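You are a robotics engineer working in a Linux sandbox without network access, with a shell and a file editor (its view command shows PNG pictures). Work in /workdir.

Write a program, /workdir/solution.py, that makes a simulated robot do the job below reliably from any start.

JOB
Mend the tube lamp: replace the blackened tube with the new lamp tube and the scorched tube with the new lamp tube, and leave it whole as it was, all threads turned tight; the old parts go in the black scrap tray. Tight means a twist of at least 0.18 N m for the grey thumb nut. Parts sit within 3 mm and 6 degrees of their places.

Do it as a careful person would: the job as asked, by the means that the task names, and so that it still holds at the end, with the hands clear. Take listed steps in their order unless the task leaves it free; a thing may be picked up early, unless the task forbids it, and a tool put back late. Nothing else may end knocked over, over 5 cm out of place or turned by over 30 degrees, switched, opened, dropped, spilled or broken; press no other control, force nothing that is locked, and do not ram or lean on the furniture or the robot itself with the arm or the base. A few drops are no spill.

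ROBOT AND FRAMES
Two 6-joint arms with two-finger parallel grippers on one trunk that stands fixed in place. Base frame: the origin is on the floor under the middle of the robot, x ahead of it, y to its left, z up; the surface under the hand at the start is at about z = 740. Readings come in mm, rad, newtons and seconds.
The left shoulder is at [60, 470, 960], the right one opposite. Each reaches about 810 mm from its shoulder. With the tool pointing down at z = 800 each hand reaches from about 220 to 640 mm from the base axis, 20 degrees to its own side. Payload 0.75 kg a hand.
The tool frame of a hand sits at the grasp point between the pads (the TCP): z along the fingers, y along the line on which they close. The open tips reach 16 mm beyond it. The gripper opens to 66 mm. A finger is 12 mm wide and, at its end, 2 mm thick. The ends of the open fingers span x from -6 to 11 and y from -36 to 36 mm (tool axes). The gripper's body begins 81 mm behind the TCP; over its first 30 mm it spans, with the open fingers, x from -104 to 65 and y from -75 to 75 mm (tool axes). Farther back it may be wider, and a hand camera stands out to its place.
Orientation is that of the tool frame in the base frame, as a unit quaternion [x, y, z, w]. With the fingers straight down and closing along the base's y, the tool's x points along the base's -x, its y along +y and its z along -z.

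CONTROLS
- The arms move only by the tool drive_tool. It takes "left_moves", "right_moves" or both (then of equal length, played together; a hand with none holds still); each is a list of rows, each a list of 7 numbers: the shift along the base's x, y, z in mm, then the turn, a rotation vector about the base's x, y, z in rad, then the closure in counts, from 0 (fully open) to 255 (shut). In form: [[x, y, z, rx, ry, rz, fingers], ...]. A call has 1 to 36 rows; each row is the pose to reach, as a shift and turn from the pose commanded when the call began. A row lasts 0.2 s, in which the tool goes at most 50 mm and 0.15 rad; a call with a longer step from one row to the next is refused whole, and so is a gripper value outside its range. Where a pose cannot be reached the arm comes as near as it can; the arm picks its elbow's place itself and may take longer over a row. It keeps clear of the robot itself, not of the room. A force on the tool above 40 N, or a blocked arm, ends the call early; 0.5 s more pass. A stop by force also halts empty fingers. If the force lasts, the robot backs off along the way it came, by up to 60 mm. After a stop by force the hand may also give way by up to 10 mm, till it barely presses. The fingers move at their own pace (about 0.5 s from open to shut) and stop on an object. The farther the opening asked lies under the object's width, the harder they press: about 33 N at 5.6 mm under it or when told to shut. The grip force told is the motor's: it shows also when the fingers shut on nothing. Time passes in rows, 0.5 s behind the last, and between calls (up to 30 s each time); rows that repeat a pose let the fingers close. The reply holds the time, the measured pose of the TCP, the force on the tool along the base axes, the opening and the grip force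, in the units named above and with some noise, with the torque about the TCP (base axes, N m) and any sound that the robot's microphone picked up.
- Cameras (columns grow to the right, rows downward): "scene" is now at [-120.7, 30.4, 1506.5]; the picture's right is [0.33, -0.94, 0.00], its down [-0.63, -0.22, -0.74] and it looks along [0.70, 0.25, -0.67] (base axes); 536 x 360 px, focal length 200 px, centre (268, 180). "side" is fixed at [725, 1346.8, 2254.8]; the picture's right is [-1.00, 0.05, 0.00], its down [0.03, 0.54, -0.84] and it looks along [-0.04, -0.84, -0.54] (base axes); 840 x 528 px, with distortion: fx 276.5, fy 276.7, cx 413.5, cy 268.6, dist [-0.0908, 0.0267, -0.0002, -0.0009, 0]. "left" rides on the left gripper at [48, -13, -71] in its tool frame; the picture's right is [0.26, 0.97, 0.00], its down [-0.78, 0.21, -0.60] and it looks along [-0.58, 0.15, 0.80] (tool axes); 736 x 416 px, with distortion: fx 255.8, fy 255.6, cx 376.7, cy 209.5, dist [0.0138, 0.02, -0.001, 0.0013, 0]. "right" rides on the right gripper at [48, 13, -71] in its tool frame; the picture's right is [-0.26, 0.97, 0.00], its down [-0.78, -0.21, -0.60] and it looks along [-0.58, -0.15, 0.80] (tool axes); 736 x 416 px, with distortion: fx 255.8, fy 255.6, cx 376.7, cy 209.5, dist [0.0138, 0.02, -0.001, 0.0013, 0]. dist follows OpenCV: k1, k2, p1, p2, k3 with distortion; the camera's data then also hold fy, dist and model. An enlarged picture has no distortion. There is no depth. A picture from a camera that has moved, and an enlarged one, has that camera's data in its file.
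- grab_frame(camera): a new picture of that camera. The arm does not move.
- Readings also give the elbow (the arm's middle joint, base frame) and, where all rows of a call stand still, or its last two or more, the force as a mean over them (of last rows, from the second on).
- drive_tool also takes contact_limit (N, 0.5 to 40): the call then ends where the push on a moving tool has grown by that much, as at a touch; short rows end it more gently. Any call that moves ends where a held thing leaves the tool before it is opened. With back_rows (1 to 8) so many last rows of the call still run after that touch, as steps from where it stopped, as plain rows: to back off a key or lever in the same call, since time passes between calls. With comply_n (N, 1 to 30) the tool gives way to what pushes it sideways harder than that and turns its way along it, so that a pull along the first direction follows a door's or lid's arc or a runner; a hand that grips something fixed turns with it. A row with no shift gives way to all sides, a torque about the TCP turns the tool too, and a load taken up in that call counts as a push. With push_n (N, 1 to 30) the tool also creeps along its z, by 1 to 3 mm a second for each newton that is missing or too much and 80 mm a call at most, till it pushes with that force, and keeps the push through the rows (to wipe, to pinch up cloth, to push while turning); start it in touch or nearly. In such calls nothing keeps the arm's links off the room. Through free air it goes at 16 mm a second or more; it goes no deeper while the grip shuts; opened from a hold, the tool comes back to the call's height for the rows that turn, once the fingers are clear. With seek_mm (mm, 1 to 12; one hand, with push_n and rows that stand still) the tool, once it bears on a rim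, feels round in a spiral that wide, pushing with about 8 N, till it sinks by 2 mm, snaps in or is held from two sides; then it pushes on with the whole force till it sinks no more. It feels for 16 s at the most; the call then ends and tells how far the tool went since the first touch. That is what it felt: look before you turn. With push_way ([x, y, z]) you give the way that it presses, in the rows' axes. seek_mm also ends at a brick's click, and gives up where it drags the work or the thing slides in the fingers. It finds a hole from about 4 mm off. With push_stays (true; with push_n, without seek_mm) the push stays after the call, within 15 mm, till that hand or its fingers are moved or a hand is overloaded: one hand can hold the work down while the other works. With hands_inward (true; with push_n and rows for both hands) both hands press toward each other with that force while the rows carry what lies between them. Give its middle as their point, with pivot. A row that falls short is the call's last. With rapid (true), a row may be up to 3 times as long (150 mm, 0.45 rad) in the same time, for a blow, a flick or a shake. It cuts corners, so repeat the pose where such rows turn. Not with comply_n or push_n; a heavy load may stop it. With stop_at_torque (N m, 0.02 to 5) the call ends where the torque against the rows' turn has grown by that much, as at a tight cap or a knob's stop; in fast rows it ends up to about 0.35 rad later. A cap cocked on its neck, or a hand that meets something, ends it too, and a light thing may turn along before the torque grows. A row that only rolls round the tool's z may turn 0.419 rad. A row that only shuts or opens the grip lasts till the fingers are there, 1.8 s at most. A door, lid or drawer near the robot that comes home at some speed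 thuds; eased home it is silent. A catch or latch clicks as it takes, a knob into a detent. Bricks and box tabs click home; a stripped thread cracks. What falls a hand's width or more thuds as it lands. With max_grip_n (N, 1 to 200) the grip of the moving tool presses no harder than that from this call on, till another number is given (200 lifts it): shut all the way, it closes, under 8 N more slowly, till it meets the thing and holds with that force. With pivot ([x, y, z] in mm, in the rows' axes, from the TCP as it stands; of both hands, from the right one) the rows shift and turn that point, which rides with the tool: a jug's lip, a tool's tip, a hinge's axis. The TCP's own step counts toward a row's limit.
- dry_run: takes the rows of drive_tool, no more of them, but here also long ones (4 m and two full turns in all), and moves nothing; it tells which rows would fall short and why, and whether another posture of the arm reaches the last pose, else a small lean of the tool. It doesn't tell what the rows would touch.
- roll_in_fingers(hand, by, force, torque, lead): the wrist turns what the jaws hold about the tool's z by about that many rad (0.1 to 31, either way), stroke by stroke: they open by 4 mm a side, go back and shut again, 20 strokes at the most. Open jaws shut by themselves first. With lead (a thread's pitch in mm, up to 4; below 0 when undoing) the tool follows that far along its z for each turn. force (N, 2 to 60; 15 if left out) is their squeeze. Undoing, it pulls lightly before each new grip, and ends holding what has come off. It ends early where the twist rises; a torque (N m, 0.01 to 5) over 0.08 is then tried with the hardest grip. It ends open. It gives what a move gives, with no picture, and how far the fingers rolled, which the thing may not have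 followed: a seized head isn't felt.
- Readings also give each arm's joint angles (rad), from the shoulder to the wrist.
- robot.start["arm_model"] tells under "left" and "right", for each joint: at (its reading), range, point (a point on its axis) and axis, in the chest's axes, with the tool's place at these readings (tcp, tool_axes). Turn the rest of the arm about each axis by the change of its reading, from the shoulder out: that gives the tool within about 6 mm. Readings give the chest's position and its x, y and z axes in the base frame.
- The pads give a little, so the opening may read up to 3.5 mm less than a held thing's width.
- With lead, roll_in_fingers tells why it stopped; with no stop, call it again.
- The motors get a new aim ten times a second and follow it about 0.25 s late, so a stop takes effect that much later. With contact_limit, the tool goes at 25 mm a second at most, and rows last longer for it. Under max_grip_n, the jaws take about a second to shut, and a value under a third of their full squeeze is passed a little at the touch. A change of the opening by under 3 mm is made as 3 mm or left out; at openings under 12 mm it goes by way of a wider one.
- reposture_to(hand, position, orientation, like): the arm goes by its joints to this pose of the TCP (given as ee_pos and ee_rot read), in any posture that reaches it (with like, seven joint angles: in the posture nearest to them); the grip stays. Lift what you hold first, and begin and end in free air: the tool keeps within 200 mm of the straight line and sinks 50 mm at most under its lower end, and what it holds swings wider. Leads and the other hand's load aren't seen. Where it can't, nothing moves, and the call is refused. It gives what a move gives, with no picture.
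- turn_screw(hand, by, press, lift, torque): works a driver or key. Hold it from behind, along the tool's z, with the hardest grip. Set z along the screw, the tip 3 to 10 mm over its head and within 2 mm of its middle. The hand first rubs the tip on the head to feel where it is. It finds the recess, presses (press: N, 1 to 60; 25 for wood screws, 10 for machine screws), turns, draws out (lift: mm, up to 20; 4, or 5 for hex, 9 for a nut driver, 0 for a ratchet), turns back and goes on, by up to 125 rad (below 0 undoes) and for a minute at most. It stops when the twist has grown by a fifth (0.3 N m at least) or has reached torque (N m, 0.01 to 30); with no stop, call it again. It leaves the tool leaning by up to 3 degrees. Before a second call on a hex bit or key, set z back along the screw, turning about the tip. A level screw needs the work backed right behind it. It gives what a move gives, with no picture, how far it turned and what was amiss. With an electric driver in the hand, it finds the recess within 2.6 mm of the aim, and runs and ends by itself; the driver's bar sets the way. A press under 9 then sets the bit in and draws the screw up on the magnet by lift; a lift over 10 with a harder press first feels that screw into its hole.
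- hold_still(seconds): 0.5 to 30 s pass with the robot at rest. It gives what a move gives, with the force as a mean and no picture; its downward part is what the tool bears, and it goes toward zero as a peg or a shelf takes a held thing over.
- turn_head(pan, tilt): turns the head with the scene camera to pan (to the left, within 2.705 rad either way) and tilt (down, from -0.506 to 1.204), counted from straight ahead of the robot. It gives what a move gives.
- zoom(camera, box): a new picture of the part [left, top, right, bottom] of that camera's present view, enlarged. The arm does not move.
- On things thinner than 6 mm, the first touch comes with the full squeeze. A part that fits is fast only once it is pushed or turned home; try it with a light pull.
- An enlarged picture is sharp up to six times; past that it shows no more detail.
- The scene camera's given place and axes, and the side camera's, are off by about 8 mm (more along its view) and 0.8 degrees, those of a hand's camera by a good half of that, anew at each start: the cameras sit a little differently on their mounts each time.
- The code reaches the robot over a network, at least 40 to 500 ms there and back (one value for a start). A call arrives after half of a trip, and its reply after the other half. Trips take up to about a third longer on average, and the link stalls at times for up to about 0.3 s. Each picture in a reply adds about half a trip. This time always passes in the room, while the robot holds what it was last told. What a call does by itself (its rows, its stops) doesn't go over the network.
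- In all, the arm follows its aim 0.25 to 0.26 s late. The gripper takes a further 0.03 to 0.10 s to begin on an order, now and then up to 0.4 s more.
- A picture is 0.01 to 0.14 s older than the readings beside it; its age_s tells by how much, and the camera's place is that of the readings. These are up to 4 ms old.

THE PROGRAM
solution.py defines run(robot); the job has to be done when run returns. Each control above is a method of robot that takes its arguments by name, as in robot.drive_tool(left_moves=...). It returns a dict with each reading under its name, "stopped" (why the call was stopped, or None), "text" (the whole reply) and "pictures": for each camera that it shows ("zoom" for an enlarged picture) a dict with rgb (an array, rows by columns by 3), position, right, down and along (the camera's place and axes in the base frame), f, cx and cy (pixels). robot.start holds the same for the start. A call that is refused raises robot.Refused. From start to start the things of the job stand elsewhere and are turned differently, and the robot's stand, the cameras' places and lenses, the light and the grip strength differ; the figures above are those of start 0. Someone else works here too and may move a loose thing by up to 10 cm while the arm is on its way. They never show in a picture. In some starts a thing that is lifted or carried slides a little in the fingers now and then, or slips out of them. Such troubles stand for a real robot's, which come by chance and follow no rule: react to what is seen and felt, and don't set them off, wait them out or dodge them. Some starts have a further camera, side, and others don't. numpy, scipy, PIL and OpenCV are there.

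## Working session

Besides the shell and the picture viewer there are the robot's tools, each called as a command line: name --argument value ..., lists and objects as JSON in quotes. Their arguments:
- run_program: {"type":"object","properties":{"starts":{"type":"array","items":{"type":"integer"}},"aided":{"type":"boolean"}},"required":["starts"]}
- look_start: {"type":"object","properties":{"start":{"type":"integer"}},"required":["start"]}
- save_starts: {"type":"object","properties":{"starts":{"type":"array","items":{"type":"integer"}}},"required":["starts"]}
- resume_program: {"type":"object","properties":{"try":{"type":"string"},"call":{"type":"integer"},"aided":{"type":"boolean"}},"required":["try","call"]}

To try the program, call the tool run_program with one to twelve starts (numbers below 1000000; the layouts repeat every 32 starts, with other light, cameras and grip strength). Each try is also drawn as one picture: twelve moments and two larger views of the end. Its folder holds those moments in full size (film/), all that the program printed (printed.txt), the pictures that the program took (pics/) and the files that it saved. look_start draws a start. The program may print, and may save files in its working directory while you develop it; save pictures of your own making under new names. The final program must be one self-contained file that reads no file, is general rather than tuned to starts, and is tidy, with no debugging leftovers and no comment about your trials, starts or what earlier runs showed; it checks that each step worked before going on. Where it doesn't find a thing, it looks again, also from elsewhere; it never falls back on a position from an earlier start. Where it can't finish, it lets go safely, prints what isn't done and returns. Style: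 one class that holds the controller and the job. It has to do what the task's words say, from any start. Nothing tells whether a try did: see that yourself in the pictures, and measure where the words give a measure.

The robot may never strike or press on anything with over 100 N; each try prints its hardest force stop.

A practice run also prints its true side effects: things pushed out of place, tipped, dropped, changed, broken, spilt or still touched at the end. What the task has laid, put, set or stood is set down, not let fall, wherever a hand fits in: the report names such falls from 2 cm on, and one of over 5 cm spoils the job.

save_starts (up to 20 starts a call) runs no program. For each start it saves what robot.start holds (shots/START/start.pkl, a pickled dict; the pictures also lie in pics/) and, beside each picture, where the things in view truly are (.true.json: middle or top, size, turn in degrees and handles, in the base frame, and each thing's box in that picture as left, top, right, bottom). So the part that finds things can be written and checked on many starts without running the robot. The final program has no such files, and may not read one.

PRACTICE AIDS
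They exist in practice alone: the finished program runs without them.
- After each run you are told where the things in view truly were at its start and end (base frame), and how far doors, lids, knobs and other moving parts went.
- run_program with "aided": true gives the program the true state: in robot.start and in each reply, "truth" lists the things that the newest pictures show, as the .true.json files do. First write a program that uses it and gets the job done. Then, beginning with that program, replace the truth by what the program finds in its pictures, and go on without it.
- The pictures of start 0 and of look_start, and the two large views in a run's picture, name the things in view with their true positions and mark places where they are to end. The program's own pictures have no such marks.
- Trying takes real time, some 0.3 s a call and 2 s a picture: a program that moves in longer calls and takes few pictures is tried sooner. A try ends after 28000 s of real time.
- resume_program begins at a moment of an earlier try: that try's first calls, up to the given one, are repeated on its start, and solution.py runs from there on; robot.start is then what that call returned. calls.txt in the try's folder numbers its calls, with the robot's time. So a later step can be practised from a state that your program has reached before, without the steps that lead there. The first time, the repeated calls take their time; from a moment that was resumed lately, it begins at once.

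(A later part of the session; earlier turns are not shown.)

run_program --starts '[352,353,356,357,359,360,361,363,364,375,380,383]'

```text
start 352: the program ran to its end; ended at 1553 s after 790 calls; force stops 0; side effects: none; picture: runs/063_start352/film.png
truly, at the start (base frame, mm): tube lamp middle [444.0, 79.0, 799.0], turned -109.0 degrees; lamp hood middle [413.0, 90.0, 851.0], turned -109.0 degrees; lamp tube middle [414.0, 632.0, 762.0], turned -89.0 degrees; lamp tube middle [415.0, 574.0, 762.0], turned -89.0 degrees; grey thumb nut middle [452.0, 205.0, 855.0], turned -109.0 degrees; grey thumb nut middle [374.0, -26.0, 855.0], turned -109.0 degrees; black scrap tray top [549.0, -220.0, 744.0], turned -63.0 degrees; black scrap tray middle [549.0, -220.0, 755.0], turned -63.0 degrees
truly, at the end (base frame, mm): tube lamp middle [443.0, 75.0, 799.0], turned -109.0 degrees; lamp hood middle [411.0, 87.0, 851.0], turned -109.0 degrees; lamp tube middle [456.0, 150.0, 806.0], turned -109.0 degrees; lamp tube middle [424.0, 55.0, 806.0], turned -109.0 degrees; grey thumb nut middle [451.0, 201.0, 855.0], turned 34.0 degrees; grey thumb nut middle [373.0, -30.0, 855.0], turned 41.0 degrees; blackened tube middle [543.0, -200.0, 753.0], turned 117.0 degrees; scorched tube middle [565.0, -241.0, 753.0], turned 117.0 degrees; black scrap tray top [550.0, -220.0, 744.0], turned -63.0 degrees; blue tube tray middle [418.0, 603.0, 752.0], turned -89.0 degrees
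truly, parts that move: pink mailer left inner wall turns from 90 (shut) to 0 (open) degrees: 0 at the start, 0 to 0 on the way, 0 at the end
The lamp is mended.

start 353: the program ran to its end; ended at 1479 s after 820 calls; force stops 0; side effects: none; picture: runs/063_start353/film.png
truly, at the start (base frame, mm): tube lamp middle [412.0, 66.0, 799.0], turned -87.0 degrees; lamp hood middle [379.0, 65.0, 851.0], turned -87.0 degrees; lamp tube middle [381.0, 483.0, 762.0], turned -99.0 degrees; lamp tube middle [372.0, 426.0, 762.0], turned -99.0 degrees; grey thumb nut middle [374.0, 187.0, 855.0], turned -87.0 degrees; grey thumb nut middle [385.0, -57.0, 855.0], turned -87.0 degrees; black scrap tray top [518.0, -381.0, 744.0], turned -114.0 degrees; black scrap tray middle [518.0, -381.0, 755.0], turned -114.0 degrees
truly, at the end (base frame, mm): tube lamp middle [410.0, 63.0, 799.0], turned -90.0 degrees; lamp hood middle [378.0, 62.0, 851.0], turned -90.0 degrees; lamp tube middle [398.0, 138.0, 806.0], turned -90.0 degrees; lamp tube middle [399.0, 38.0, 806.0], turned -90.0 degrees; grey thumb nut middle [376.0, 185.0, 855.0], turned 61.0 degrees; grey thumb nut middle [378.0, -59.0, 855.0], turned 73.0 degrees; blackened tube middle [527.0, -359.0, 753.0], turned 66.0 degrees; scorched tube middle [506.0, -404.0, 753.0], turned 66.0 degrees; black scrap tray top [518.0, -381.0, 744.0], turned -114.0 degrees; blue tube tray middle [380.0, 454.0, 752.0], turned -99.0 degrees; black scrap tray middle [518.0, -381.0, 755.0], turned -114.0 degrees
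truly, parts that move: pink mailer left inner wall turns from 90 (shut) to 0 (open) degrees: 0 at the start, 0 to 0 on the way, 0 at the end
The lamp is mended.

start 356: the program ran to its end; ended at 1981 s after 963 calls; force stops 0; side effects: none; picture: runs/063_start356/film.png
truly, at the start (base frame, mm): tube lamp middle [420.0, 34.0, 799.0], turned -89.0 degrees; lamp hood middle [387.0, 33.0, 851.0], turned -89.0 degrees; lamp tube middle [443.0, 624.0, 762.0], turned -122.0 degrees; lamp tube middle [412.0, 575.0, 762.0], turned -122.0 degrees; grey thumb nut middle [384.0, 155.0, 855.0], turned -89.0 degrees; grey thumb nut middle [389.0, -89.0, 855.0], turned -89.0 degrees; black scrap tray top [484.0, -189.0, 744.0], turned -91.0 degrees; black scrap tray middle [484.0, -189.0, 755.0], turned -91.0 degrees
truly, at the end (base frame, mm): tube lamp middle [421.0, 35.0, 799.0], turned -87.0 degrees; lamp hood middle [387.0, 34.0, 851.0], turned -87.0 degrees; lamp tube middle [405.0, 109.0, 806.0], turned -87.0 degrees; lamp tube middle [411.0, 9.0, 806.0], turned -87.0 degrees; grey thumb nut middle [381.0, 155.0, 855.0], turned 60.0 degrees; grey thumb nut middle [394.0, -89.0, 855.0], turned 46.0 degrees; blackened tube middle [485.0, -166.0, 753.0], turned 89.0 degrees; scorched tube middle [485.0, -211.0, 753.0], turned 89.0 degrees; black scrap tray top [484.0, -189.0, 744.0], turned -91.0 degrees; blue tube tray middle [431.0, 598.0, 752.0], turned -122.0 degrees
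Trying again: the reflector needs a better grip
Trying again: the reflector needs a better grip
Trying again: the reflector needs a better grip
Trying again: the reflector needs a better grip
The lamp is mended.

start 357: the program ran to its end; ended at 1664 s after 801 calls; force stops 0; side effects: none; picture: runs/063_start357/film.png
truly, at the start (base frame, mm): tube lamp middle [446.0, 111.0, 799.0], turned -72.0 degrees; lamp hood middle [415.0, 101.0, 851.0], turned -72.0 degrees; lamp tube middle [471.0, 531.0, 762.0], turned -74.0 degrees; lamp tube middle [487.0, 476.0, 762.0], turned -74.0 degrees; grey thumb nut middle [376.0, 217.0, 855.0], turned -72.0 degrees; grey thumb nut middle [453.0, -15.0, 855.0], turned -72.0 degrees; black scrap tray top [527.0, -261.0, 744.0], turned -98.0 degrees; black scrap tray middle [527.0, -261.0, 755.0], turned -98.0 degrees; blue tube tray middle [482.0, 504.0, 752.0], turned -74.0 degrees
truly, at the end (base frame, mm): tube lamp middle [449.0, 111.0, 799.0], turned -79.0 degrees; lamp hood middle [417.0, 104.0, 851.0], turned -79.0 degrees; lamp tube middle [424.0, 182.0, 806.0], turned -79.0 degrees; lamp tube middle [443.0, 84.0, 806.0], turned -79.0 degrees; grey thumb nut middle [394.0, 224.0, 855.0], turned 44.0 degrees; grey thumb nut middle [439.0, -15.0, 855.0], turned 65.0 degrees; blackened tube middle [531.0, -237.0, 753.0], turned 83.0 degrees; scorched tube middle [525.0, -285.0, 753.0], turned 83.0 degrees; black scrap tray top [527.0, -261.0, 744.0], turned -98.0 degrees; blue tube tray middle [482.0, 504.0, 752.0], turned -74.0 degrees
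truly, parts that move: pink mailer left inner wall turns from 90 (shut) to 0 (open) degrees: 0 at the start, 0 to 0 on the way, 0 at the end
The lamp is mended.

start 359: the program ran to its end; ended at 1553 s after 797 calls; force stops 0; side effects: none; picture: runs/063_start359/film.png
truly, at the start (base frame, mm): tube lamp middle [462.0, -77.0, 799.0], turned -89.0 degrees; lamp hood middle [429.0, -78.0, 851.0], turned -89.0 degrees; lamp tube middle [468.0, 530.0, 762.0], turned -107.0 degrees; lamp tube middle [451.0, 474.0, 762.0], turned -107.0 degrees; grey thumb nut middle [427.0, 44.0, 855.0], turned -89.0 degrees; grey thumb nut middle [432.0, -200.0, 855.0], turned -89.0 degrees; black scrap tray top [524.0, -326.0, 744.0], turned -76.0 degrees; black scrap tray middle [524.0, -326.0, 755.0], turned -76.0 degrees
truly, at the end (base frame, mm): tube lamp middle [459.0, -74.0, 799.0], turned -88.0 degrees; lamp hood middle [426.0, -76.0, 851.0], turned -88.0 degrees; lamp tube middle [444.0, 0.0, 806.0], turned -88.0 degrees; lamp tube middle [448.0, -100.0, 806.0], turned -88.0 degrees; grey thumb nut middle [421.0, 46.0, 855.0], turned 48.0 degrees; grey thumb nut middle [430.0, -198.0, 855.0], turned 66.0 degrees; blackened tube middle [525.0, -304.0, 753.0], turned 104.0 degrees; scorched tube middle [536.0, -349.0, 753.0], turned 104.0 degrees; black scrap tray top [525.0, -326.0, 744.0], turned -76.0 degrees; blue tube tray middle [463.0, 501.0, 752.0], turned -107.0 degrees
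truly, parts that move: pink mailer left inner wall turns from 90 (shut) to 0 (open) degrees: 0 at the start, 0 to 0 on the way, 0 at the end
The lamp is mended.

start 360: the program ran to its end; ended at 1638 s after 815 calls; force stops 0; side effects: none; picture: runs/063_start360/film.png
truly, at the start (base frame, mm): tube lamp middle [380.0, -16.0, 799.0], turned -89.0 degrees; lamp hood middle [347.0, -16.0, 851.0], turned -89.0 degrees; lamp tube middle [428.0, 580.0, 762.0], turned -86.0 degrees; lamp tube middle [433.0, 522.0, 762.0], turned -86.0 degrees; grey thumb nut middle [346.0, 106.0, 855.0], turned -89.0 degrees; grey thumb nut middle [349.0, -138.0, 855.0], turned -89.0 degrees; black scrap tray top [501.0, -245.0, 744.0], turned -89.0 degrees; black scrap tray middle [501.0, -245.0, 755.0], turned -89.0 degrees
truly, at the end (base frame, mm): tube lamp middle [378.0, -14.0, 799.0], turned -90.0 degrees; lamp hood middle [345.0, -13.0, 851.0], turned -90.0 degrees; lamp tube middle [367.0, 62.0, 806.0], turned -90.0 degrees; lamp tube middle [367.0, -38.0, 806.0], turned -90.0 degrees; grey thumb nut middle [345.0, -135.0, 855.0], turned 75.0 degrees; blackened tube middle [506.0, -220.0, 753.0], turned 91.0 degrees; scorched tube middle [509.0, -267.0, 753.0], turned 91.0 degrees; black scrap tray top [501.0, -245.0, 744.0], turned -89.0 degrees; blue tube tray middle [434.0, 551.0, 752.0], turned -86.0 degrees
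truly, parts that move: pink mailer left inner wall turns from 90 (shut) to 0 (open) degrees: 0 at the start, 0 to 0 on the way, 0 at the end
Trying again: the nut has gone from its place
The lamp is mended.

start 361: the program ran to its end; ended at 1643 s after 832 calls; force stops 0; side effects: none; picture: runs/063_start361/film.png
truly, at the start (base frame, mm): tube lamp middle [520.0, 271.0, 799.0], turned -104.0 degrees; lamp hood middle [488.0, 279.0, 851.0], turned -104.0 degrees; lamp tube middle [476.0, 584.0, 762.0], turned -104.0 degrees; lamp tube middle [462.0, 528.0, 762.0], turned -104.0 degrees; grey thumb nut middle [518.0, 397.0, 855.0], turned -104.0 degrees; grey thumb nut middle [458.0, 161.0, 855.0], turned -104.0 degrees; black scrap tray top [575.0, -228.0, 744.0], turned -64.0 degrees; black scrap tray middle [575.0, -228.0, 755.0], turned -64.0 degrees; blue tube tray middle [472.0, 555.0, 752.0], turned -104.0 degrees
truly, at the end (base frame, mm): tube lamp middle [522.0, 279.0, 799.0], turned -105.0 degrees; lamp hood middle [490.0, 289.0, 851.0], turned -105.0 degrees; lamp tube middle [531.0, 354.0, 806.0], turned -105.0 degrees; lamp tube middle [504.0, 258.0, 806.0], turned -105.0 degrees; grey thumb nut middle [523.0, 405.0, 855.0], turned 41.0 degrees; grey thumb nut middle [458.0, 170.0, 855.0], turned 51.0 degrees; blackened tube middle [569.0, -210.0, 753.0], turned 116.0 degrees; scorched tube middle [590.0, -252.0, 753.0], turned 117.0 degrees; black scrap tray top [575.0, -228.0, 744.0], turned -64.0 degrees; blue tube tray middle [472.0, 555.0, 752.0], turned -104.0 degrees
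truly, parts that move: pink mailer left inner wall turns from 90 (shut) to 0 (open) degrees: 0 at the start, 0 to 0 on the way, 0 at the end
The lamp is mended.

start 363: the program ran to its end; ended at 781 s after 387 calls; force stops 1, the hardest at 40 N; side effects: none; picture: runs/063_start363/film.png
truly, at the start (base frame, mm): tube lamp middle [465.0, 119.0, 799.0], turned -142.0 degrees; lamp hood middle [444.0, 145.0, 851.0], turned -142.0 degrees; lamp tube middle [525.0, 524.0, 762.0], turned -104.0 degrees; lamp tube middle [510.0, 468.0, 762.0], turned -104.0 degrees; lamp tube middle [399.0, 82.0, 806.0], turned -142.0 degrees; grey thumb nut middle [541.0, 220.0, 855.0], turned -142.0 degrees; grey thumb nut middle [348.0, 70.0, 855.0], turned -142.0 degrees; black scrap tray top [532.0, -279.0, 744.0], turned -103.0 degrees; black scrap tray middle [532.0, -279.0, 755.0], turned -103.0 degrees
truly, at the end (base frame, mm): tube lamp middle [422.0, 442.0, 813.0], turned 128.0 degrees; lamp hood middle [441.0, 458.0, 868.0], turned 128.0 degrees; lamp tube middle [540.0, 575.0, 762.0], turned -105.0 degrees; lamp tube middle [529.0, 528.0, 767.0], turned -94.0 degrees; grey thumb nut middle [523.0, 631.0, 747.0], turned -98.0 degrees; grey thumb nut middle [367.0, 554.0, 877.0], turned -14.0 degrees; black scrap tray top [532.0, -279.0, 744.0], turned -103.0 degrees; blue tube tray middle [535.0, 546.0, 752.0], turned -106.0 degrees
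Trying again: the left arm was stopped
Trying again: the nut slipped out of the fingers
Trying again: the nut has gone from its place
Trying again: the nut has gone from its place
Trying again: the nut is not where it seemed to be
Trying again: the nut is not where it seemed to be
Trying again: the nut has gone from its place
Trying again: the nut is not where it seemed to be
Stopped because a step failed again and again. Not done: open the lamp; change the tubes; close the lamp; put the lamp back in its place.

start 364: the program ran to its end; ended at 1463 s after 782 calls; force stops 0; side effects: none; picture: runs/063_start364/film.png
truly, at the start (base frame, mm): tube lamp middle [452.0, 67.0, 799.0], turned -101.0 degrees; lamp hood middle [420.0, 73.0, 851.0], turned -101.0 degrees; lamp tube middle [356.0, 536.0, 762.0], turned -105.0 degrees; lamp tube middle [341.0, 479.0, 762.0], turned -105.0 degrees; grey thumb nut middle [443.0, 193.0, 855.0], turned -101.0 degrees; grey thumb nut middle [397.0, -47.0, 855.0], turned -101.0 degrees; black scrap tray top [462.0, -279.0, 744.0], turned -77.0 degrees; black scrap tray middle [462.0, -279.0, 755.0], turned -77.0 degrees
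truly, at the end (base frame, mm): tube lamp middle [443.0, 69.0, 799.0], turned -107.0 degrees; lamp hood middle [411.0, 79.0, 851.0], turned -107.0 degrees; lamp tube middle [453.0, 144.0, 806.0], turned -107.0 degrees; lamp tube middle [424.0, 48.0, 806.0], turned -107.0 degrees; grey thumb nut middle [446.0, 195.0, 855.0], turned 45.0 degrees; grey thumb nut middle [376.0, -38.0, 855.0], turned 46.0 degrees; blackened tube middle [457.0, -245.0, 753.0], turned -78.0 degrees; scorched tube middle [469.0, -303.0, 753.0], turned -77.0 degrees; black scrap tray top [461.0, -276.0, 744.0], turned -77.0 degrees; blue tube tray middle [352.0, 507.0, 752.0], turned -105.0 degrees; black scrap tray middle [461.0, -276.0, 755.0], turned -77.0 degrees
truly, parts that move: pink mailer left inner wall turns from 90 (shut) to 0 (open) degrees: 0 at the start, 0 to 0 on the way, 0 at the end
The lamp is mended.

start 375: the program ran to its end; ended at 1642 s after 832 calls; force stops 0; side effects: none; picture: runs/063_start375/film.png
truly, at the start (base frame, mm): tube lamp middle [474.0, 180.0, 799.0], turned -137.0 degrees; lamp hood middle [451.0, 204.0, 851.0], turned -137.0 degrees; lamp tube middle [446.0, 528.0, 762.0], turned -107.0 degrees; lamp tube middle [430.0, 473.0, 762.0], turned -107.0 degrees; grey thumb nut middle [541.0, 287.0, 855.0], turned -137.0 degrees; grey thumb nut middle [362.0, 121.0, 855.0], turned -137.0 degrees; black scrap tray top [508.0, -243.0, 744.0], turned -71.0 degrees; blue tube tray middle [441.0, 500.0, 752.0], turned -107.0 degrees; black scrap tray middle [508.0, -243.0, 755.0], turned -71.0 degrees
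truly, at the end (base frame, mm): tube lamp middle [471.0, 179.0, 799.0], turned -141.0 degrees; lamp hood middle [450.0, 205.0, 851.0], turned -141.0 degrees; lamp tube middle [522.0, 234.0, 806.0], turned -141.0 degrees; lamp tube middle [444.0, 172.0, 806.0], turned -141.0 degrees; grey thumb nut middle [545.0, 281.0, 855.0], turned 49.0 degrees; grey thumb nut middle [355.0, 128.0, 855.0], turned -13.0 degrees; blackened tube middle [495.0, -209.0, 753.0], turned 108.0 degrees; scorched tube middle [510.0, -253.0, 753.0], turned 108.0 degrees; black scrap tray top [507.0, -239.0, 744.0], turned -71.0 degrees; blue tube tray middle [441.0, 499.0, 752.0], turned -107.0 degrees
Trying again: the nut has gone from its place
The lamp is mended.

start 380: the program ran to its end; ended at 1615 s after 836 calls; force stops 0; side effects: none; picture: runs/063_start380/film.png
truly, at the start (base frame, mm): tube lamp middle [458.0, 104.0, 799.0], turned -36.0 degrees; lamp hood middle [438.0, 77.0, 851.0], turned -36.0 degrees; lamp tube middle [458.0, 473.0, 762.0], turned -93.0 degrees; lamp tube middle [454.0, 415.0, 762.0], turned -93.0 degrees; grey thumb nut middle [339.0, 149.0, 855.0], turned -36.0 degrees; grey thumb nut middle [537.0, 6.0, 855.0], turned -36.0 degrees; black scrap tray top [500.0, -356.0, 744.0], turned -89.0 degrees; blue tube tray middle [460.0, 444.0, 752.0], turned -93.0 degrees; black scrap tray middle [500.0, -356.0, 755.0], turned -89.0 degrees
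truly, at the end (base frame, mm): tube lamp middle [461.0, 102.0, 799.0], turned -43.0 degrees; lamp hood middle [439.0, 78.0, 851.0], turned -43.0 degrees; lamp tube middle [398.0, 144.0, 806.0], turned -43.0 degrees; lamp tube middle [471.0, 76.0, 806.0], turned -43.0 degrees; grey thumb nut middle [349.0, 160.0, 855.0], turned -133.0 degrees; grey thumb nut middle [528.0, -5.0, 855.0], turned 101.0 degrees; blackened tube middle [503.0, -333.0, 753.0], turned 91.0 degrees; scorched tube middle [501.0, -381.0, 753.0], turned 91.0 degrees; black scrap tray top [500.0, -356.0, 744.0], turned -89.0 degrees; blue tube tray middle [460.0, 444.0, 752.0], turned -93.0 degrees; black scrap tray middle [500.0, -356.0, 755.0], turned -89.0 degrees
truly, parts that move: pink mailer left inner wall turns from 90 (shut) to 0 (open) degrees: 0 at the start, 0 to 0 on the way, 0 at the end
Trying again: the nut has gone from its place
The lamp is mended.

start 383: the program ran to its end; ended at 1580 s after 815 calls; force stops 0; side effects: none; picture: runs/063_start383/film.png
truly, at the start (base frame, mm): tube lamp middle [431.0, 18.0, 799.0], turned -98.0 degrees; lamp hood middle [398.0, 22.0, 851.0], turned -98.0 degrees; lamp tube middle [459.0, 372.0, 762.0], turned -102.0 degrees; lamp tube middle [447.0, 315.0, 762.0], turned -102.0 degrees; grey thumb nut middle [415.0, 143.0, 855.0], turned -98.0 degrees; grey thumb nut middle [381.0, -99.0, 855.0], turned -98.0 degrees; black scrap tray top [372.0, -457.0, 744.0], turned -92.0 degrees; blue tube tray middle [456.0, 343.0, 752.0], turned -102.0 degrees; black scrap tray middle [372.0, -457.0, 755.0], turned -92.0 degrees
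truly, at the end (base frame, mm): tube lamp middle [429.0, 14.0, 799.0], turned -101.0 degrees; lamp hood middle [396.0, 21.0, 851.0], turned -101.0 degrees; lamp tube middle [432.0, 89.0, 806.0], turned -101.0 degrees; lamp tube middle [413.0, -9.0, 806.0], turned -101.0 degrees; grey thumb nut middle [419.0, 140.0, 855.0], turned 45.0 degrees; grey thumb nut middle [373.0, -100.0, 855.0], turned -48.0 degrees; blackened tube middle [377.0, -434.0, 753.0], turned -95.0 degrees; scorched tube middle [374.0, -483.0, 753.0], turned -85.0 degrees; black scrap tray top [372.0, -457.0, 744.0], turned -92.0 degrees; black scrap tray middle [372.0, -457.0, 755.0], turned -92.0 degrees; blue tube tray middle [456.0, 343.0, 752.0], turned -102.0 degrees
truly, parts that move: pink mailer left inner wall turns from 90 (shut) to 0 (open) degrees: 0 at the start, 0 to 0 on the way, 0 at the end
The lamp is mended.
```

View /workdir/runs/063_start363/film.png

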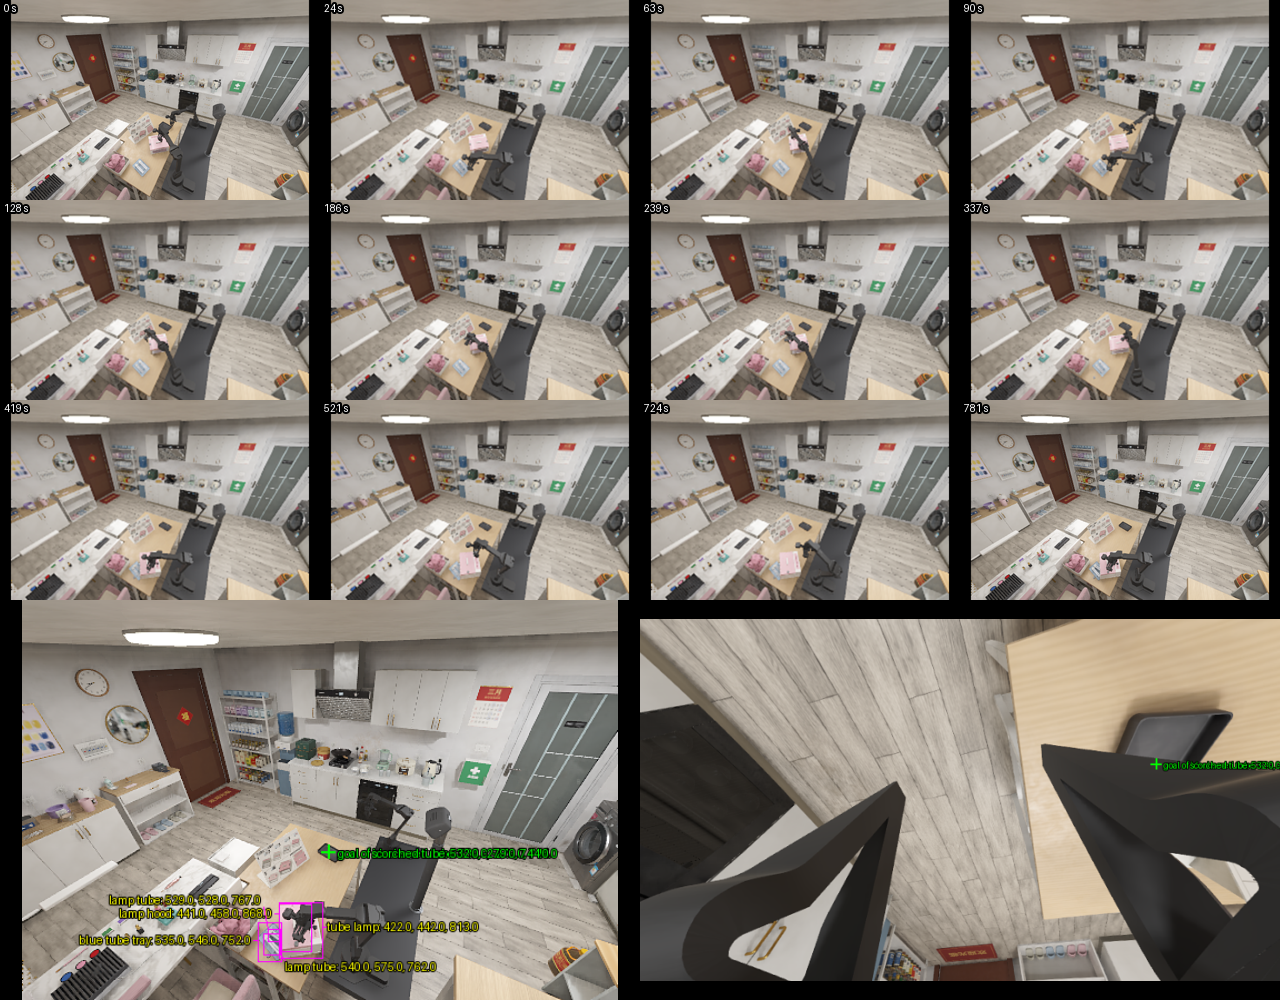

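```bash
cd /workdir; awk '{printf "%s %s %s; ", $1,$2,substr($4,1,4)}' runs/063_start363/calls.txt | cut -c1-5200; echo; ls runs/063_start363/pics | grep png | tr '\n' ' ' | cut -c1-2500
```

```text
1 2.0 repo; 2 4.3 repo; 3 6.2 repo; 4 6.3 grab; 5 7.7 repo; 6 7.9 grab; 7 9.3 repo; 8 9.5 grab; 9 11.2 repo; 10 11.4 grab; 11 12.9 repo; 12 13.1 grab; 13 14.4 repo; 14 14.6 grab; 15 15.8 repo; 16 16.0 grab; 17 17.6 driv; 18 17.8 grab; 19 19.2 driv; 20 23.9 driv; 21 29.1 repo; 22 29.3 grab; 23 30.7 repo; 24 30.9 grab; 25 32.2 repo; 26 32.4 grab; 27 33.9 repo; 28 34.1 grab; 29 35.4 repo; 30 35.6 grab; 31 36.8 repo; 32 37.0 grab; 33 38.6 driv; 34 38.8 grab; 35 40.2 driv; 36 45.3 driv; 37 57.8 repo; 38 58.0 grab; 39 60.0 repo; 40 60.2 grab; 41 62.8 repo; 42 63.0 grab; 43 65.8 repo; 44 66.0 grab; 45 68.1 repo; 46 68.3 grab; 47 71.7 repo; 48 71.9 grab; 49 74.4 repo; 50 74.6 grab; 51 83.0 driv; 52 84.3 driv; 53 87.3 repo; 54 87.5 grab; 55 90.0 repo; 56 90.1 grab; 57 93.7 repo; 58 93.9 grab; 59 96.3 repo; 60 96.5 grab; 61 99.3 repo; 62 99.5 grab; 63 102.5 repo; 64 102.7 grab; 65 105.4 repo; 66 105.6 grab; 67 114.2 driv; 68 115.0 driv; 69 127.8 driv; 70 129.1 driv; 71 129.3 grab; 72 131.5 driv; 73 131.7 grab; 74 134.1 driv; 75 134.2 grab; 76 137.2 driv; 77 137.4 grab; 78 139.0 driv; 79 143.7 driv; 80 145.0 driv; 81 149.4 driv; 82 150.7 driv; 83 150.8 grab; 84 152.4 driv; 85 153.7 driv; 86 158.6 driv; 87 159.9 driv; 88 164.2 driv; 89 165.5 driv; 90 165.7 grab; 91 167.3 driv; 92 172.2 driv; 93 173.5 driv; 94 177.8 driv; 95 179.1 driv; 96 179.2 grab; 97 180.8 driv; 98 185.5 driv; 99 186.8 driv; 100 191.1 driv; 101 192.4 driv; 102 192.6 grab; 103 194.1 driv; 104 198.8 driv; 105 200.1 driv; 106 201.6 driv; 107 201.8 grab; 108 203.5 driv; 109 207.6 driv; 110 209.0 driv; 111 209.2 grab; 112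 210.8 driv; 113 215.5 driv; 114 216.8 driv; 115 218.3 driv; 116 218.5 grab; 117 220.2 driv; 118 224.5 driv; 119 225.8 driv; 120 226.0 grab; 121 230.9 driv; 122 232.2 driv; 123 233.7 driv; 124 233.9 grab; 125 236.0 driv; 126 238.7 driv; 127 245.2 driv; 128 245.4 grab; 129 247.7 driv; 130 249.4 driv; 131 250.9 driv; 132 252.2 driv; 133 254.1 driv; 134 258.6 driv; 135 263.6 driv; 136 265.1 driv; 137 265.3 grab; 138 267.5 driv; 139 267.7 grab; 140 272.4 driv; 141 272.6 grab; 142 274.2 driv; 143 276.9 driv; 144 277.0 grab; 145 278.6 driv; 146 283.3 driv; 147 284.6 driv; 148 288.9 driv; 149 290.1 driv; 150 290.3 grab; 151 291.9 driv; 152 293.2 driv; 153 297.9 driv; 154 299.2 driv; 155 303.5 driv; 156 304.8 driv; 157 305.0 grab; 158 306.5 driv; 159 311.2 driv; 160 312.5 driv; 161 316.8 driv; 162 318.1 driv; 163 318.3 grab; 164 319.8 driv; 165 324.9 driv; 166 326.2 driv; 167 330.5 driv; 168 331.8 driv; 169 332.0 grab; 170 336.9 driv; 171 338.2 driv; 172 339.7 driv; 173 339.8 grab; 174 342.2 driv; 175 344.8 driv; 176 347.3 driv; 177 348.8 driv; 178 351.3 driv; 179 352.8 driv; 180 353.9 driv; 181 355.2 driv; 182 356.5 driv; 183 357.4 repo; 184 358.6 driv; 185 360.1 driv; 186 361.2 driv; 187 362.6 driv; 188 363.9 driv; 189 364.8 repo; 190 369.3 driv; 191 373.8 driv; 192 375.1 driv; 193 375.2 grab; 194 378.9 driv; 195 380.2 driv; 196 380.4 grab; 197 383.9 driv; 198 385.4 driv; 199 385.6 grab; 200 389.8 driv; 201 390.0 grab; 202 393.7 driv; 203 394.0 grab; 204 396.3 driv; 205 396.4 grab; 206 398.0 driv; 207 399.7 driv; 208 401.8 driv; 209 401.9 grab; 210 408.6 driv; 211 410.1 driv; 212 411.2 driv; 213 412.5 driv; 214 413.8 driv; 215 414.7 repo; 216 417.0 driv; 217 418.5 driv; 218 419.6 driv; 219 420.9 driv; 220 422.2 driv; 221 423.1 repo; 222 424.4 driv; 223 426.5 driv; 224 427.8 driv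; 225 428.0 grab; 226 431.9 driv; 227 433.1 driv; 228 433.3 grab; 229 437.5 driv; 230 438.9 driv; 231 439.1 grab; 232 443.1 driv; 233 443.3 grab; 234 446.8 driv; 235 447.0 grab; 236 450.2 driv; 237 451.3 driv; 238 452.6 driv; 239 456.5 driv; 240 458.0 driv; 241 459.1 driv; 242 460.4 driv; 243 461.7 driv; 244 464.0 driv; 245 464.1 grab; 246 468.7 driv; 247 470.0 driv; 248 470.1 grab; 249 474.6 driv; 250 476.3 driv; 251 476.4 grab; 252 480.9 driv; 253 482.2 driv; 254 482.4 grab; 255 486.9 driv; 256 488.4 driv; 257 488.6 grab; 258 493.8 driv; 259 493.9 grab; 260 497.7 driv; 261 497.8 grab; 262 501.0 driv; 263 502.1 driv; 264 503.4 driv; 265 507.1 driv; 266 508.6 driv; 267 509.7 driv; 268 511.0 driv; 269 512.3 driv; 270 514.6 driv; 271 514.7 grab; 272 519.7 driv; 273 521.0 driv; 274 521.1 grab; 275 525.8 driv; 276 527.3 driv; 277 527.5 grab; 278 532.2 driv; 279 533.5 driv; 280 533.7 grab; 281 538.4 driv; 282 539.9 driv; 283 540.1 grab; 284 545.2 driv; 285 545.4 grab; 286 550.5 driv; 287 551.8 driv; 288 551.9 grab; 289 557.0 driv; 290 558.7 driv; 291 558.9 grab; 292 564.0 driv; 293 565.2 driv; 294 565.4 grab; 295 570.5 driv; 296 572.2 driv; 297 572.4 grab; 298 577.5 driv; 299 578.8 driv; 300 579.0 grab; 301 582.1 driv; 302 583.2 driv; 303 584.5 driv; 304 587.0 driv; 305 588.5 driv; 306 589.6 driv; 307 590.9 driv; 308 592.2 driv; 309 594.5 driv; 310 596.1 driv; 311 596.3 grab; 312 602.7 driv; 313 602.9 grab; 314 610.1 driv; 315 611.4 driv; 316 611.6 grab; 317 618.8 driv; 318 620.4 driv; 319 620.6 grab; 320 627.5 driv; 321 628.8 driv; 322 629.0 grab; 323 635.9 driv; 324 637.4 driv; 325 637.6 grab; 326 644.5 driv; 327 645.8 driv; 328 646.0 grab; 329 649.0 driv; 330 650.1 driv; 331 651.4 driv; 332 654.3 driv; 333 655.7 driv; 334 656.8 driv; 335 658.1 driv; 336 659.4 driv; 33

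000_left.png 000_right.png 000_scene.png 000_side.png 005_left.png 007_left.png 009_left.png 012_left.png 014_left.png 016_left.png 018_left.png 021_left.png 027_right.png 029_right.png 031_right.png 033_right.png 036_right.png 038_right.png 040_right.png 047_left.png 049_left.png 051_left.png 054_left.png 057_left.png 059_left.png 062_left.png 067_right.png 070_right.png 072_right.png 075_right.png 077_right.png 080_right.png 082_right.png 089_left.png 091_left.png 093_left.png 096_left.png 103_left.png 112_left.png 119_left.png 126_left.png 132_left.png 136_left.png 142_left.png 147_left.png 151_left.png 156_left.png 166_left.png 169_left.png 171_left.png 174_left.png 181_left.png 189_left.png 196_left.png 202_left.png 207_left.png 229_left.png 232_left.png 235_left.png 237_left.png 239_left.png 242_left.png 246_left.png 263_left.png 266_left.png 269_left.png 272_left.png 274_left.png 284_left.png 288_left.png 291_left.png 294_left.png 297_left.png 300_left.png 302_left.png 312_left.png 316_left.png 319_left.png 322_left.png 325_left.png 327_left.png 331_left.png 334_left.png 337_left.png 340_left.png 343_left.png 355_left.png 357_left.png 360_left.png 364_left.png 367_left.png 370_left.png 373_left.png 385_left.png 387_left.png 389_left.png 401_left.png 404_left.png 407_left.png 409_left.png 413_left.png 416_left.png 419_left.png 422_left.png 426_left.png 
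```

```bash
cd /workdir && python3 -c "
import cv2,numpy as np
ims=[cv2.imread(f'runs/063_start363/pics/{n:03d}_left.png') for n in (119,126,142,147,202,207,229,232)]
for im,n in zip(ims,(119,126,142,147,202,207,229,232)): cv2.putText(im,str(n),(5,20),0,.7,(0,0,255),2)
cv2.imwrite('v/a.png',np.vstack([np.hstack(ims[i:i+2]) for i in range(0,8,2)]))"; cat src/d_ctl.py
```

```text
# ---------------------------------------------------------------- the controller and the job

# A mishap after which a step is tried again raises InterruptedError; the other troubles end the job.
TROUBLES = (InterruptedError, RuntimeError, ValueError, LookupError)
OPEN = 66.0
TIGHT, FIRM = 0.24, 0.30
CARRY_LEVEL = 935.0
SWEEPS = {"left": [(420, 720), (600, 620), (420, 500), (600, 380), (430, 300), (440, 150), (430, 0)],
          "right": [(420, -450), (600, -300), (420, -200), (620, -60), (430, -40), (440, 120)]}
STANDING = (6, 6, 2.5, 0.5, 0.5, 2)
HANDOVER = shift(370, 0, 1080) @ turn(Y, 10) @ turn(X, -90)
BASE_GRIP = pinch([0, -12, -7], 90, 25)
GLASS_GRIP = turn(Y, 180) @ pinch([0, -65, -6], 90, 20)
DROOP = shift(y=-3) @ turn(X, 3.5)
NUT_GRIP = pinch([0, 0, 3], 0)
LEANS = (0, 10, -10, 20, -20, 30)
NUDGES = np.array([ZERO, ZERO, Y, -Y, X, -X])
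TILTS = [angle * axis for axis in (X, Y) for angle in (-16, -6, 6, 16)]
SLOPES = [turn(axis, angle) for axis in unit(np.array([X, X + Y, Y, Y - X])) for angle in (-42, -22, 22, 42)]

# The ways into the seats: poses, each with a push and with how far above it the plate may come to a halt.
# The reflector goes in by one corner, and is squared by the seat's walls.
HOOD_WAY = [(tipped(0, -0.5, 36), ZERO, 0), (tipped(0, -0.5, 14), ZERO, 5), (tipped(0, 0, -3), ZERO, 5.5)]
REFLECTOR_WAY = [(tipped(1.2, 1.2, 14, 2.7, 2), ZERO, 0), (tipped(1.2, 1.2, 5, 2.7, 2), ZERO, 2.7),
                 (tipped(-1.5, 1.2, 5, 2.7, 2), -2.5 * X, 2.7), (tipped(-1, 1.2, 1, 2.7, -0.5), -1.5 * X, 5.5),
                 (tipped(0, -2, 1, 2.7), -3 * Y, 3.6), (tipped(0, -1, -3), -1.5 * Y, 4.4)]


def make_thing(name, shape, box, pose, **handling):
    """level: the height at which its frame rests; floors: where else it may land, over the table; swing: how far
    it may turn unseen; tilts: how it may lie askew; slopes: how it may lean on something after a fall;
    shuns: what it may be mistaken for; cover: how much of it a search has to see; share: how much of that has to
    match. handling: grips, width, squeeze, slip (in the fingers) and so on."""
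    usual = dict(floors=(), swing=60, tilts=(), slopes=(), shuns=(), cover=0.33, share=0.55, mounted=False, socket=None)
    return Record(name=name, shape=shape, box=box, pose=pose, level=pose[2, 3], **{**usual, **handling})


def resting(thing):
    """Where a thing would be if it stood level on what it last rested on."""
    pose = levelled(thing.pose, thing.shape.centre)
    return shift(z=thing.level - pose[2, 3]) @ pose


def middle_of(thing, pose):
    return apply(pose, np.mean(thing.box, 0))


def size_of(thing):
    return norm(np.subtract(*thing.box)[:2])


class Mender:
    """The controller of both arms, and the job."""

    def __init__(self, robot):
        self.robot = robot
        self.reading = robot.start
        self.left, self.right = self.make_arm("left", -1), self.make_arm("right", 1)
        self.arms = [self.left, self.right]
        self.lamp = self.hood = self.reflector = self.stock = self.scrap = None
        self.home = self.from_edge = self.from_clutter = None
        self.loose, self.nuts, self.filled = [], [], set(range(len(SOCKETS)))
        self.replies = ""
        self.tries = 0
        self.holding_lamp = False

    def make_arm(self, name, sign):
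        arm = Record(name=name, sign=sign, shoulder=np.array([60.0, -470.0 * sign, 960.0]),
                     parked=hand([290, -560 * sign, 1060], 0), opening=OPEN,
                     thing=None, held=None, synced=False, rise=0.0, driven=np.zeros(6, bool),
                     offsets=np.zeros(6), way=np.zeros(6), give=np.zeros(6), bias=np.zeros((2, 6)))
        picture = self.robot.start["pictures"].get(name) or self.robot.grab_frame(camera=name)["pictures"][name]
        camera = shift(*picture["position"])
        camera[:3, :3] = Rotation.from_matrix(np.c_[picture["right"], picture["down"], picture["along"]]).as_matrix()
        arm.camera = inverse(self.read_pose(arm)) @ camera
        arm.command = self.joints(arm)
        return arm

    # ---- readings

    def call(self, control, **arguments):
        try:
            self.reading = getattr(self.robot, control)(**arguments)
        except self.robot.Refused as refusal:
            raise InterruptedError(f"the robot refused {control} ({refusal})") from refusal
        self.replies += self.reading["text"]
        return self.reading

    def read_pose(self, arm):
        pose = shift(*self.reading[arm.name + "_ee_pos"])
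        pose[:3, :3] = Rotation.from_quat(self.reading[arm.name + "_ee_rot"]).as_matrix()
        return pose

    def joints(self, arm):
        """The joints' readings, made finer with the TCP's."""
        q = np.array(self.reading[arm.name + "_joint angles"])[JOINTS]
        slope = jacobian(arm, q)[:3]
        rest = self.reading[arm.name + "_ee_pos"] - forward(arm, q)[:3, 3]
        return q + slope.T @ np.linalg.solve(slope @ slope.T + 4e4 * np.eye(3), rest)

    def width(self, arm):
        return self.reading[arm.name + "_gripper_width"]

    def tool(self, arm):
        """The tool's true pose, as far as the joints' offsets are known."""
        return forward(arm, self.joints(arm) + arm.offsets)

    def margin(self, arm, poses):
        """How far the arm stays from its limits (rad, or 100 mm of its reach) at a pose or at each of a stack."""
        q = solve(arm, poses) - arm.offsets
        return np.minimum(np.minimum(q - JOINT_LOW, JOINT_HIGH - q).min(-1), (REACH - stretch(arm, poses)) / 100)

    def reach_margin(self, arm, poses):
        """Like margin, for only those limits that keep the hand from going farther out."""
        lift = solve(arm, poses)[..., 1] - arm.offsets[1]
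        return np.minimum(JOINT_HIGH[1] - lift, (REACH - stretch(arm, poses)) / 100)

    def lifted_margin(self, arm, poses, lift=50):
        return np.minimum(self.margin(arm, poses), self.margin(arm, shift(z=lift) @ poses))

    # ---- motion

    def lag(self, arm, q, way):
        """How far each joint comes to rest from its command after moving the given way."""
        load = gravity(q)
        sag = [0.0005, 0.001, 0.007, 0, 0.0005, 0] + load * [0, 0.048, 0, 0, 0.015, 0]
        friction = [0.0025, 0.002, 0.004, 0.0025, 0.004, 0.0035] + abs(load) * [0, 0.03, 0.011, 0, 0, 0]
        return sag - way * friction + (arm.bias[0] * (1 - way) + arm.bias[1] * (1 + way)) / 2

    def commands(self, arm, path, force=(0, 0, 0)):
        """Joint commands that lead the joints along a path in spite of sag and friction, and end with a push."""
        anchor = self.joints(arm)
        lag = anchor - arm.command + arm.give
        give = jacobian(arm, path[-1])[:3].T @ force / 1000 / STIFFNESS
        arm.driven = np.zeros(6, bool)
        result = []
        for q, share in zip(path, ease(len(path))):
            moved = abs(q - anchor) > 0.0012
            arm.way = np.where(moved, np.sign(q - anchor), arm.way)
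            arm.driven |= moved
            lag = np.where(moved, self.lag(arm, q, arm.way), lag)
            anchor = np.where(moved, q, anchor)
            result.append(q - lag + arm.give + share * (give - arm.give))
        arm.give = give
        return result

    def send(self, arm, commands, openings=None, **options):
        """Play joint commands and openings as rows, in as many calls as that takes."""
        rows, last, swing = [], arm.command, 0.42 if options.get("rapid") else 0.14
        for q, opening in zip(commands, openings or [arm.opening] * len(commands)):
            step = difference(forward(arm, q), forward(arm, last))
            parts = int(max(norm(step[:3]) / 45, norm(step[3:]) / swing)) + 1
            rows += [(last + (q - last) * (k + 1) / parts, opening) for k in range(parts)]
            last = q
        while rows:
            origin, moves, spin = forward(arm, arm.command), [], np.zeros(3)
            for q, opening in rows[:36]:
                step = difference(forward(arm, q), origin)
                if norm(step[3:]) > 1 and step[3:] @ spin < 0:
                    step[3:] -= 2 * np.pi * unit(step[3:])
                if moves and norm(step[3:] - spin) > 1.06 * swing:
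                    break
                spin = step[3:]
                moves.append([*map(float, step), float(np.clip(255 * (1 - opening / OPEN), 0, 255))])
            reply = self.call("drive_tool", **{arm.name + "_moves": moves}, **options)
            (arm.command, arm.opening), rows = rows[len(moves) - 1], rows[len(moves):]
            stopped = self.arms if reply["stopped"] else [arm] * ("out of reach" in reply["text"])
            for each in stopped:
                each.command = self.joints(each) - self.lag(each, self.joints(each), 0)
                each.give, each.synced = np.zeros(6), False
            self.check_hold(arm)
            if stopped:
                raise InterruptedError(f"the {arm.name} arm was stopped")

    def check_path(self, arm, path):
        """Raise InterruptedError if a joint path would bring the hand up against the other one."""
        gaps = hand_gaps([forward(arm, q + arm.offsets) for q in path], [self.tool(self.arms[arm is self.left])])
        if gaps.min() < 35: print("      gap", gaps.min().round())  #D
        if gaps.min() < min(14, gaps[0] - 3):
            raise InterruptedError("the hands are in each other's way")

    def check_hold(self, arm):
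        """Raise InterruptedError if what the hand carried has left it."""
        thing = arm.thing
        if thing and self.width(arm) < thing.width - 5:
            thing.pose, arm.thing = self.tool(arm) @ arm.held, None
            raise InterruptedError(f"the {thing.name} slipped out of the fingers")

    def route(self, arm, start, goal, speed, spin):
        """Joint angles along a straight line, with the wrist turning the way that its limits allow."""
        q0, q1 = start + arm.offsets, solve(arm, goal)
        origin = forward(arm, q0)[:3, 3]
        count = int(np.ceil(5 * max(norm(goal[:3, 3] - origin) / speed, abs(q1 - q0)[[0, 3, 5]].max() / spin,
                                    norm(difference(goal, forward(arm, q0))[3:]) / spin))) + 2
        path = []
        for share in ease(count):
            q = q0 + share * (q1 - q0)
            pose = forward(arm, q)
            pose[:3, 3] = origin + share * (goal[:3, 3] - origin)
            q += (solve(arm, pose) - q + np.pi) % (2 * np.pi) - np.pi
            end = JOINT_END if q[4] > JOINT_LOW[4] else np.inf  # with a straight wrist only the two rolls' sum counts
            path.append(np.clip(q - arm.offsets, -end, end))
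        return path

    def move(self, arm, *goals, speed=140, spin=0.45, free=True, force=(0, 0, 0), **options):
        path = [self.joints(arm)]
        for goal in goals:
            path += self.route(arm, path[-1], goal, speed, spin)
        self.check_path(arm, path)
        self.send(arm, self.commands(arm, path[1:], force), **options)
        self.note(arm, path[-1], free)  #D
        if free and arm.synced:
            error = np.clip(self.joints(arm) - path[-1], -0.012, 0.012)
            for k, way in enumerate(SIDES):
                arm.bias[k] += 0.15 * error * (arm.driven & (arm.way == way))

    def settle(self, arm, goal, within):
        """Move till the hand rests at a goal. The joints stick and slip, so each further try is content with less."""
        for slack in 1 + 0.6 * np.arange(6):
            error = difference(goal, self.tool(arm)) / slack
            if norm(error[:3]) < within and norm(error[3:]) < 0.012:
                break
            self.move(arm, goal, speed=30)

    def jump(self, arm, goal):
        """Go by the joints through free air; this also makes the command known."""
        q = solve(arm, goal) - arm.offsets
        command = self.commands(arm, [q])[0]
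        pose = forward(arm, command)
        self.call("reposture_to", hand=arm.name, position=pose[:3, 3].tolist(),
                  orientation=Rotation.from_matrix(pose[:3, :3]).as_quat().tolist(),
                  like=np.insert(command, 2, 0).tolist())
        arm.command, arm.synced = command, True
        self.note(arm, q, "jump")  #D
        self.check_hold(arm)

    def travel(self, arm, goal):
        """Go to a goal by way of a level that clears everything on the table."""
        here = self.tool(arm)
        raised = [within_reach(arm, shift(z=max(CARRY_LEVEL - pose[2, 3], 0)) @ pose) for pose in (here, goal)]
        if not arm.synced:
            self.move(arm, raised[0])
            self.jump(arm, self.tool(arm))
        elif norm(goal[:2, 3] - here[:2, 3]) < 25 and norm(difference(goal, here)[3:]) < 0.3:
            raised = []
        self.move(arm, *[pose for pose in raised if pose[2, 3] < CARRY_LEVEL + 1], within_reach(arm, goal))

    def play(self, arm, *parts, **options):
        """One call made of joint paths, of poses to go to slowly and of openings for the fingers."""
        path, openings, opening = [self.joints(arm)], [], arm.opening
        for part in parts:
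            if np.isscalar(part):
                part, opening = path[-1:] * 2, part
            elif isinstance(part, np.ndarray):
                part = self.route(arm, path[-1], part, 40, 0.45)
            path += part
            openings += [opening] * len(part)
        self.send(arm, self.commands(arm, path[1:]), openings, **options)

    def press(self, arm, force):
        """Make the hand push with a force on what it touches, whatever it pushed with before."""
        q = self.joints(arm)
        slope = jacobian(arm, q)
        arm.way = np.clip(np.linalg.solve(slope, np.r_[unit(force), 0, 0, 0]) / 0.0003, -1, 1)
        arm.give = slope[:3].T @ force / 1000 / STIFFNESS
        goal = q - self.lag(arm, q, arm.way) + arm.give
        self.send(arm, [arm.command + share * (goal - arm.command) for share in ease(4)])

    def relax(self, arm):
        self.press(arm, np.zeros(3))

    def shove(self, arm, goal, beyond, force):
        """One brisk push: the hand is sent beyond a goal for a moment, and ends pushing there with a force."""
        far, near = (solve(arm, pose) - arm.offsets for pose in (shift(*beyond) @ goal, goal))
        command = self.commands(arm, [far], force)[0]
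        self.send(arm, [command] + [command + near - far] * 2)

    def twist(self, arm):
        """The torque, in N m, that holds the wrist back from where it was told to roll."""
        q = self.joints(arm)
        return (STIFFNESS * arm.way * (arm.command + self.lag(arm, q, arm.way) - q))[5]

    def grip(self, arm, opening, force=None):
        options = {} if force is None else {"max_grip_n": force}
        self.send(arm, [arm.command] * 2, [opening] * 2, **options)
        return self.width(arm)

    def park(self, arm):
        self.travel(arm, arm.parked)

    # ---- seeing

    def look(self, arm, masked=True):
        picture = self.robot.grab_frame(camera=arm.name)["pictures"][arm.name]
        tool = self.tool(arm)
        view = make_view(picture, tool @ arm.camera)
        view.arm, view.q, view.tool, view.width = arm, self.joints(arm), tool, self.width(arm)
        view.picture = picture  #D
        if masked:
            self.mask_fingers(view)
        return view

    def mask_fingers(self, view):
        for hull in finger_hulls(view.width):
            block(view, apply(view.tool, hull))

    def calibrate_camera(self, arm, views, narrow):
        """Find how the camera sits on the hand from the edges of the open fingers.

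        A view of them half shut tells the true fit from those that follow a wrong edge."""
        def refit(start):
            return track(views, shape, shift(), (6, 6, 6, 0.5, 0.5, 0.5), (8, 5, 3), start)

        def worth(fit):
            return fit.score + 3 * track([narrow], half_shut, fit.pose, (0.2, 0.2, 0.2, 0.05, 0.05, 0.05), (3,)).score

        shape, half_shut = finger_model(views[0].width), finger_model(narrow.width)
        for view in (*views, narrow):
            view.pose = arm.camera
        sight = unit(PAD - arm.camera[:3, 3])
        fit = max((refit(locate(view, fingers, shift(*depth * sight), (3, 3, 3, 0.6, 0.6, 0.6), 35).pose)
                   for view, fingers in ((views[0], shape), (views[-1], shape), (narrow, half_shut))
                   for depth in range(-16, 17, 8)), key=worth)
        fit = max((refit(fit.pose @ shift(0, y, z)) for y in (-2, 0, 2) for z in (-4, 0, 4)), key=worth)
        print(arm.name, "camera", (inverse(fit.pose) @ arm.camera)[:3, 3], round(fit.share, 2), round((worth(fit) - fit.score) / 3))  #D
        arm.camera = inverse(fit.pose) @ arm.camera
        for view in views:
            view.pose = view.tool @ arm.camera
            self.mask_fingers(view)

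    def calibrate_joints(self, fixes):
        """Fit the joints' offsets and the lamp's place to sightings of the lamp; those far off count for little."""
        def residuals(x):
            lamp, offsets = on_table(*x[12:]), {"left": x[:6], "right": x[6:12]}
            rows = [x[:12] / 0.078]
            for arm, q, relative in fixes:
                error = about(-FLANGE * Z, inverse(lamp) @ forward(arm, q + offsets[arm.name]) @ relative)
                rows.append(np.arcsinh(np.r_[error[:3, 3] / 2, rotvec(error) / 0.0065]))
            return np.concatenate(rows)
        start = np.r_[self.left.offsets, self.right.offsets, self.lamp.pose[:2, 3], yaw_of(self.lamp.pose)]
        x = least_squares(residuals, start, method="lm", ftol=1e-6).x
        self.left.offsets, self.right.offsets, self.lamp.pose = x[:6], x[6:12], on_table(*x[12:])

    def viewpoints(self, arm, target, count):
        """Well spread tool poses from which the camera sees a point from above, clear of the fingers."""
        random = np.random.default_rng(0)
        sight = unit(np.array([-0.3, -0.13 * arm.sign, 0.93]))
        across = unit(np.cross(target - arm.shoulder, Z))
        poses = []
        for lean, nearest in ((20, 170), (35, 170), (50, 170), (65, 170), (65, 290)):
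            for _ in range(600):
                pose = (turn(across, random.uniform(-10, lean)) @ turn(np.cross(across, Z), random.uniform(-15, 15))
                        @ hand([0, 0, 0], random.uniform(-160, 160)))
                line_of_sight, distance = pose[:3, :3] @ sight, nearest + random.uniform(0, 130)
                pose[:3, 3] = target - distance * line_of_sight - apply(pose, arm.camera[:3, 3])
                free = pose[2, 3] > TABLE + 190 and pose[0, 3] > 200
                if free and line_of_sight[2] < -0.55 and self.margin(arm, pose) > 0.08:
                    poses.append(pose)
            if len(poses) > 80:
                break
        if not poses:
            return []
        angles = np.array([solve(arm, pose) for pose in poses]) * [2, 2, 1.5, 1, 1, 0.5]
        chosen = [int(np.linalg.norm(angles - angles.mean(0), axis=1).argmin())]
        while len(chosen) < min(count, len(poses)):
            chosen.append(int(np.linalg.norm(angles[:, None] - angles[chosen], axis=2).min(1).argmax()))
        return [poses[k] for k in sorted(chosen, key=lambda k: angles[k, 5])]

    def aimed(self, arm, target, distance):
        """A tool pose from which the camera sees a point between the fingers, from as high above as it can."""
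        sight = unit(np.array([-0.36, -0.13 * arm.sign, 0.92]))
        outward = np.degrees(np.arctan2(*(target - arm.shoulder)[1::-1]))
        for lean in range(-20, 60, 5):
            pose = hand([0, 0, 0], outward, lean)
            pose[:3, 3] = target - apply(pose, arm.camera[:3, 3] + distance * sight)
            if self.margin(arm, pose) > 0.1:
                return pose
        return None

    def overlook(self, arm):
        """Views of the table on an arm's side, with which the hand's camera is also calibrated."""
        aside = 45 * NUDGES[self.tries % len(NUDGES)]
        poses = [self.aimed(arm, aside + [*target, TABLE + 50], 460) for target in SWEEPS[arm.name]]
        views = []
        for pose in poses:
            if pose is not None and pose[2, 3] > 980:
                self.jump(arm, pose)
                views.append(self.look(arm, masked=False))
        self.grip(arm, 20)
        narrow = self.look(arm, masked=False)
        self.grip(arm, OPEN)
        self.park(arm)
        self.calibrate_camera(arm, views, narrow)
        return views
```

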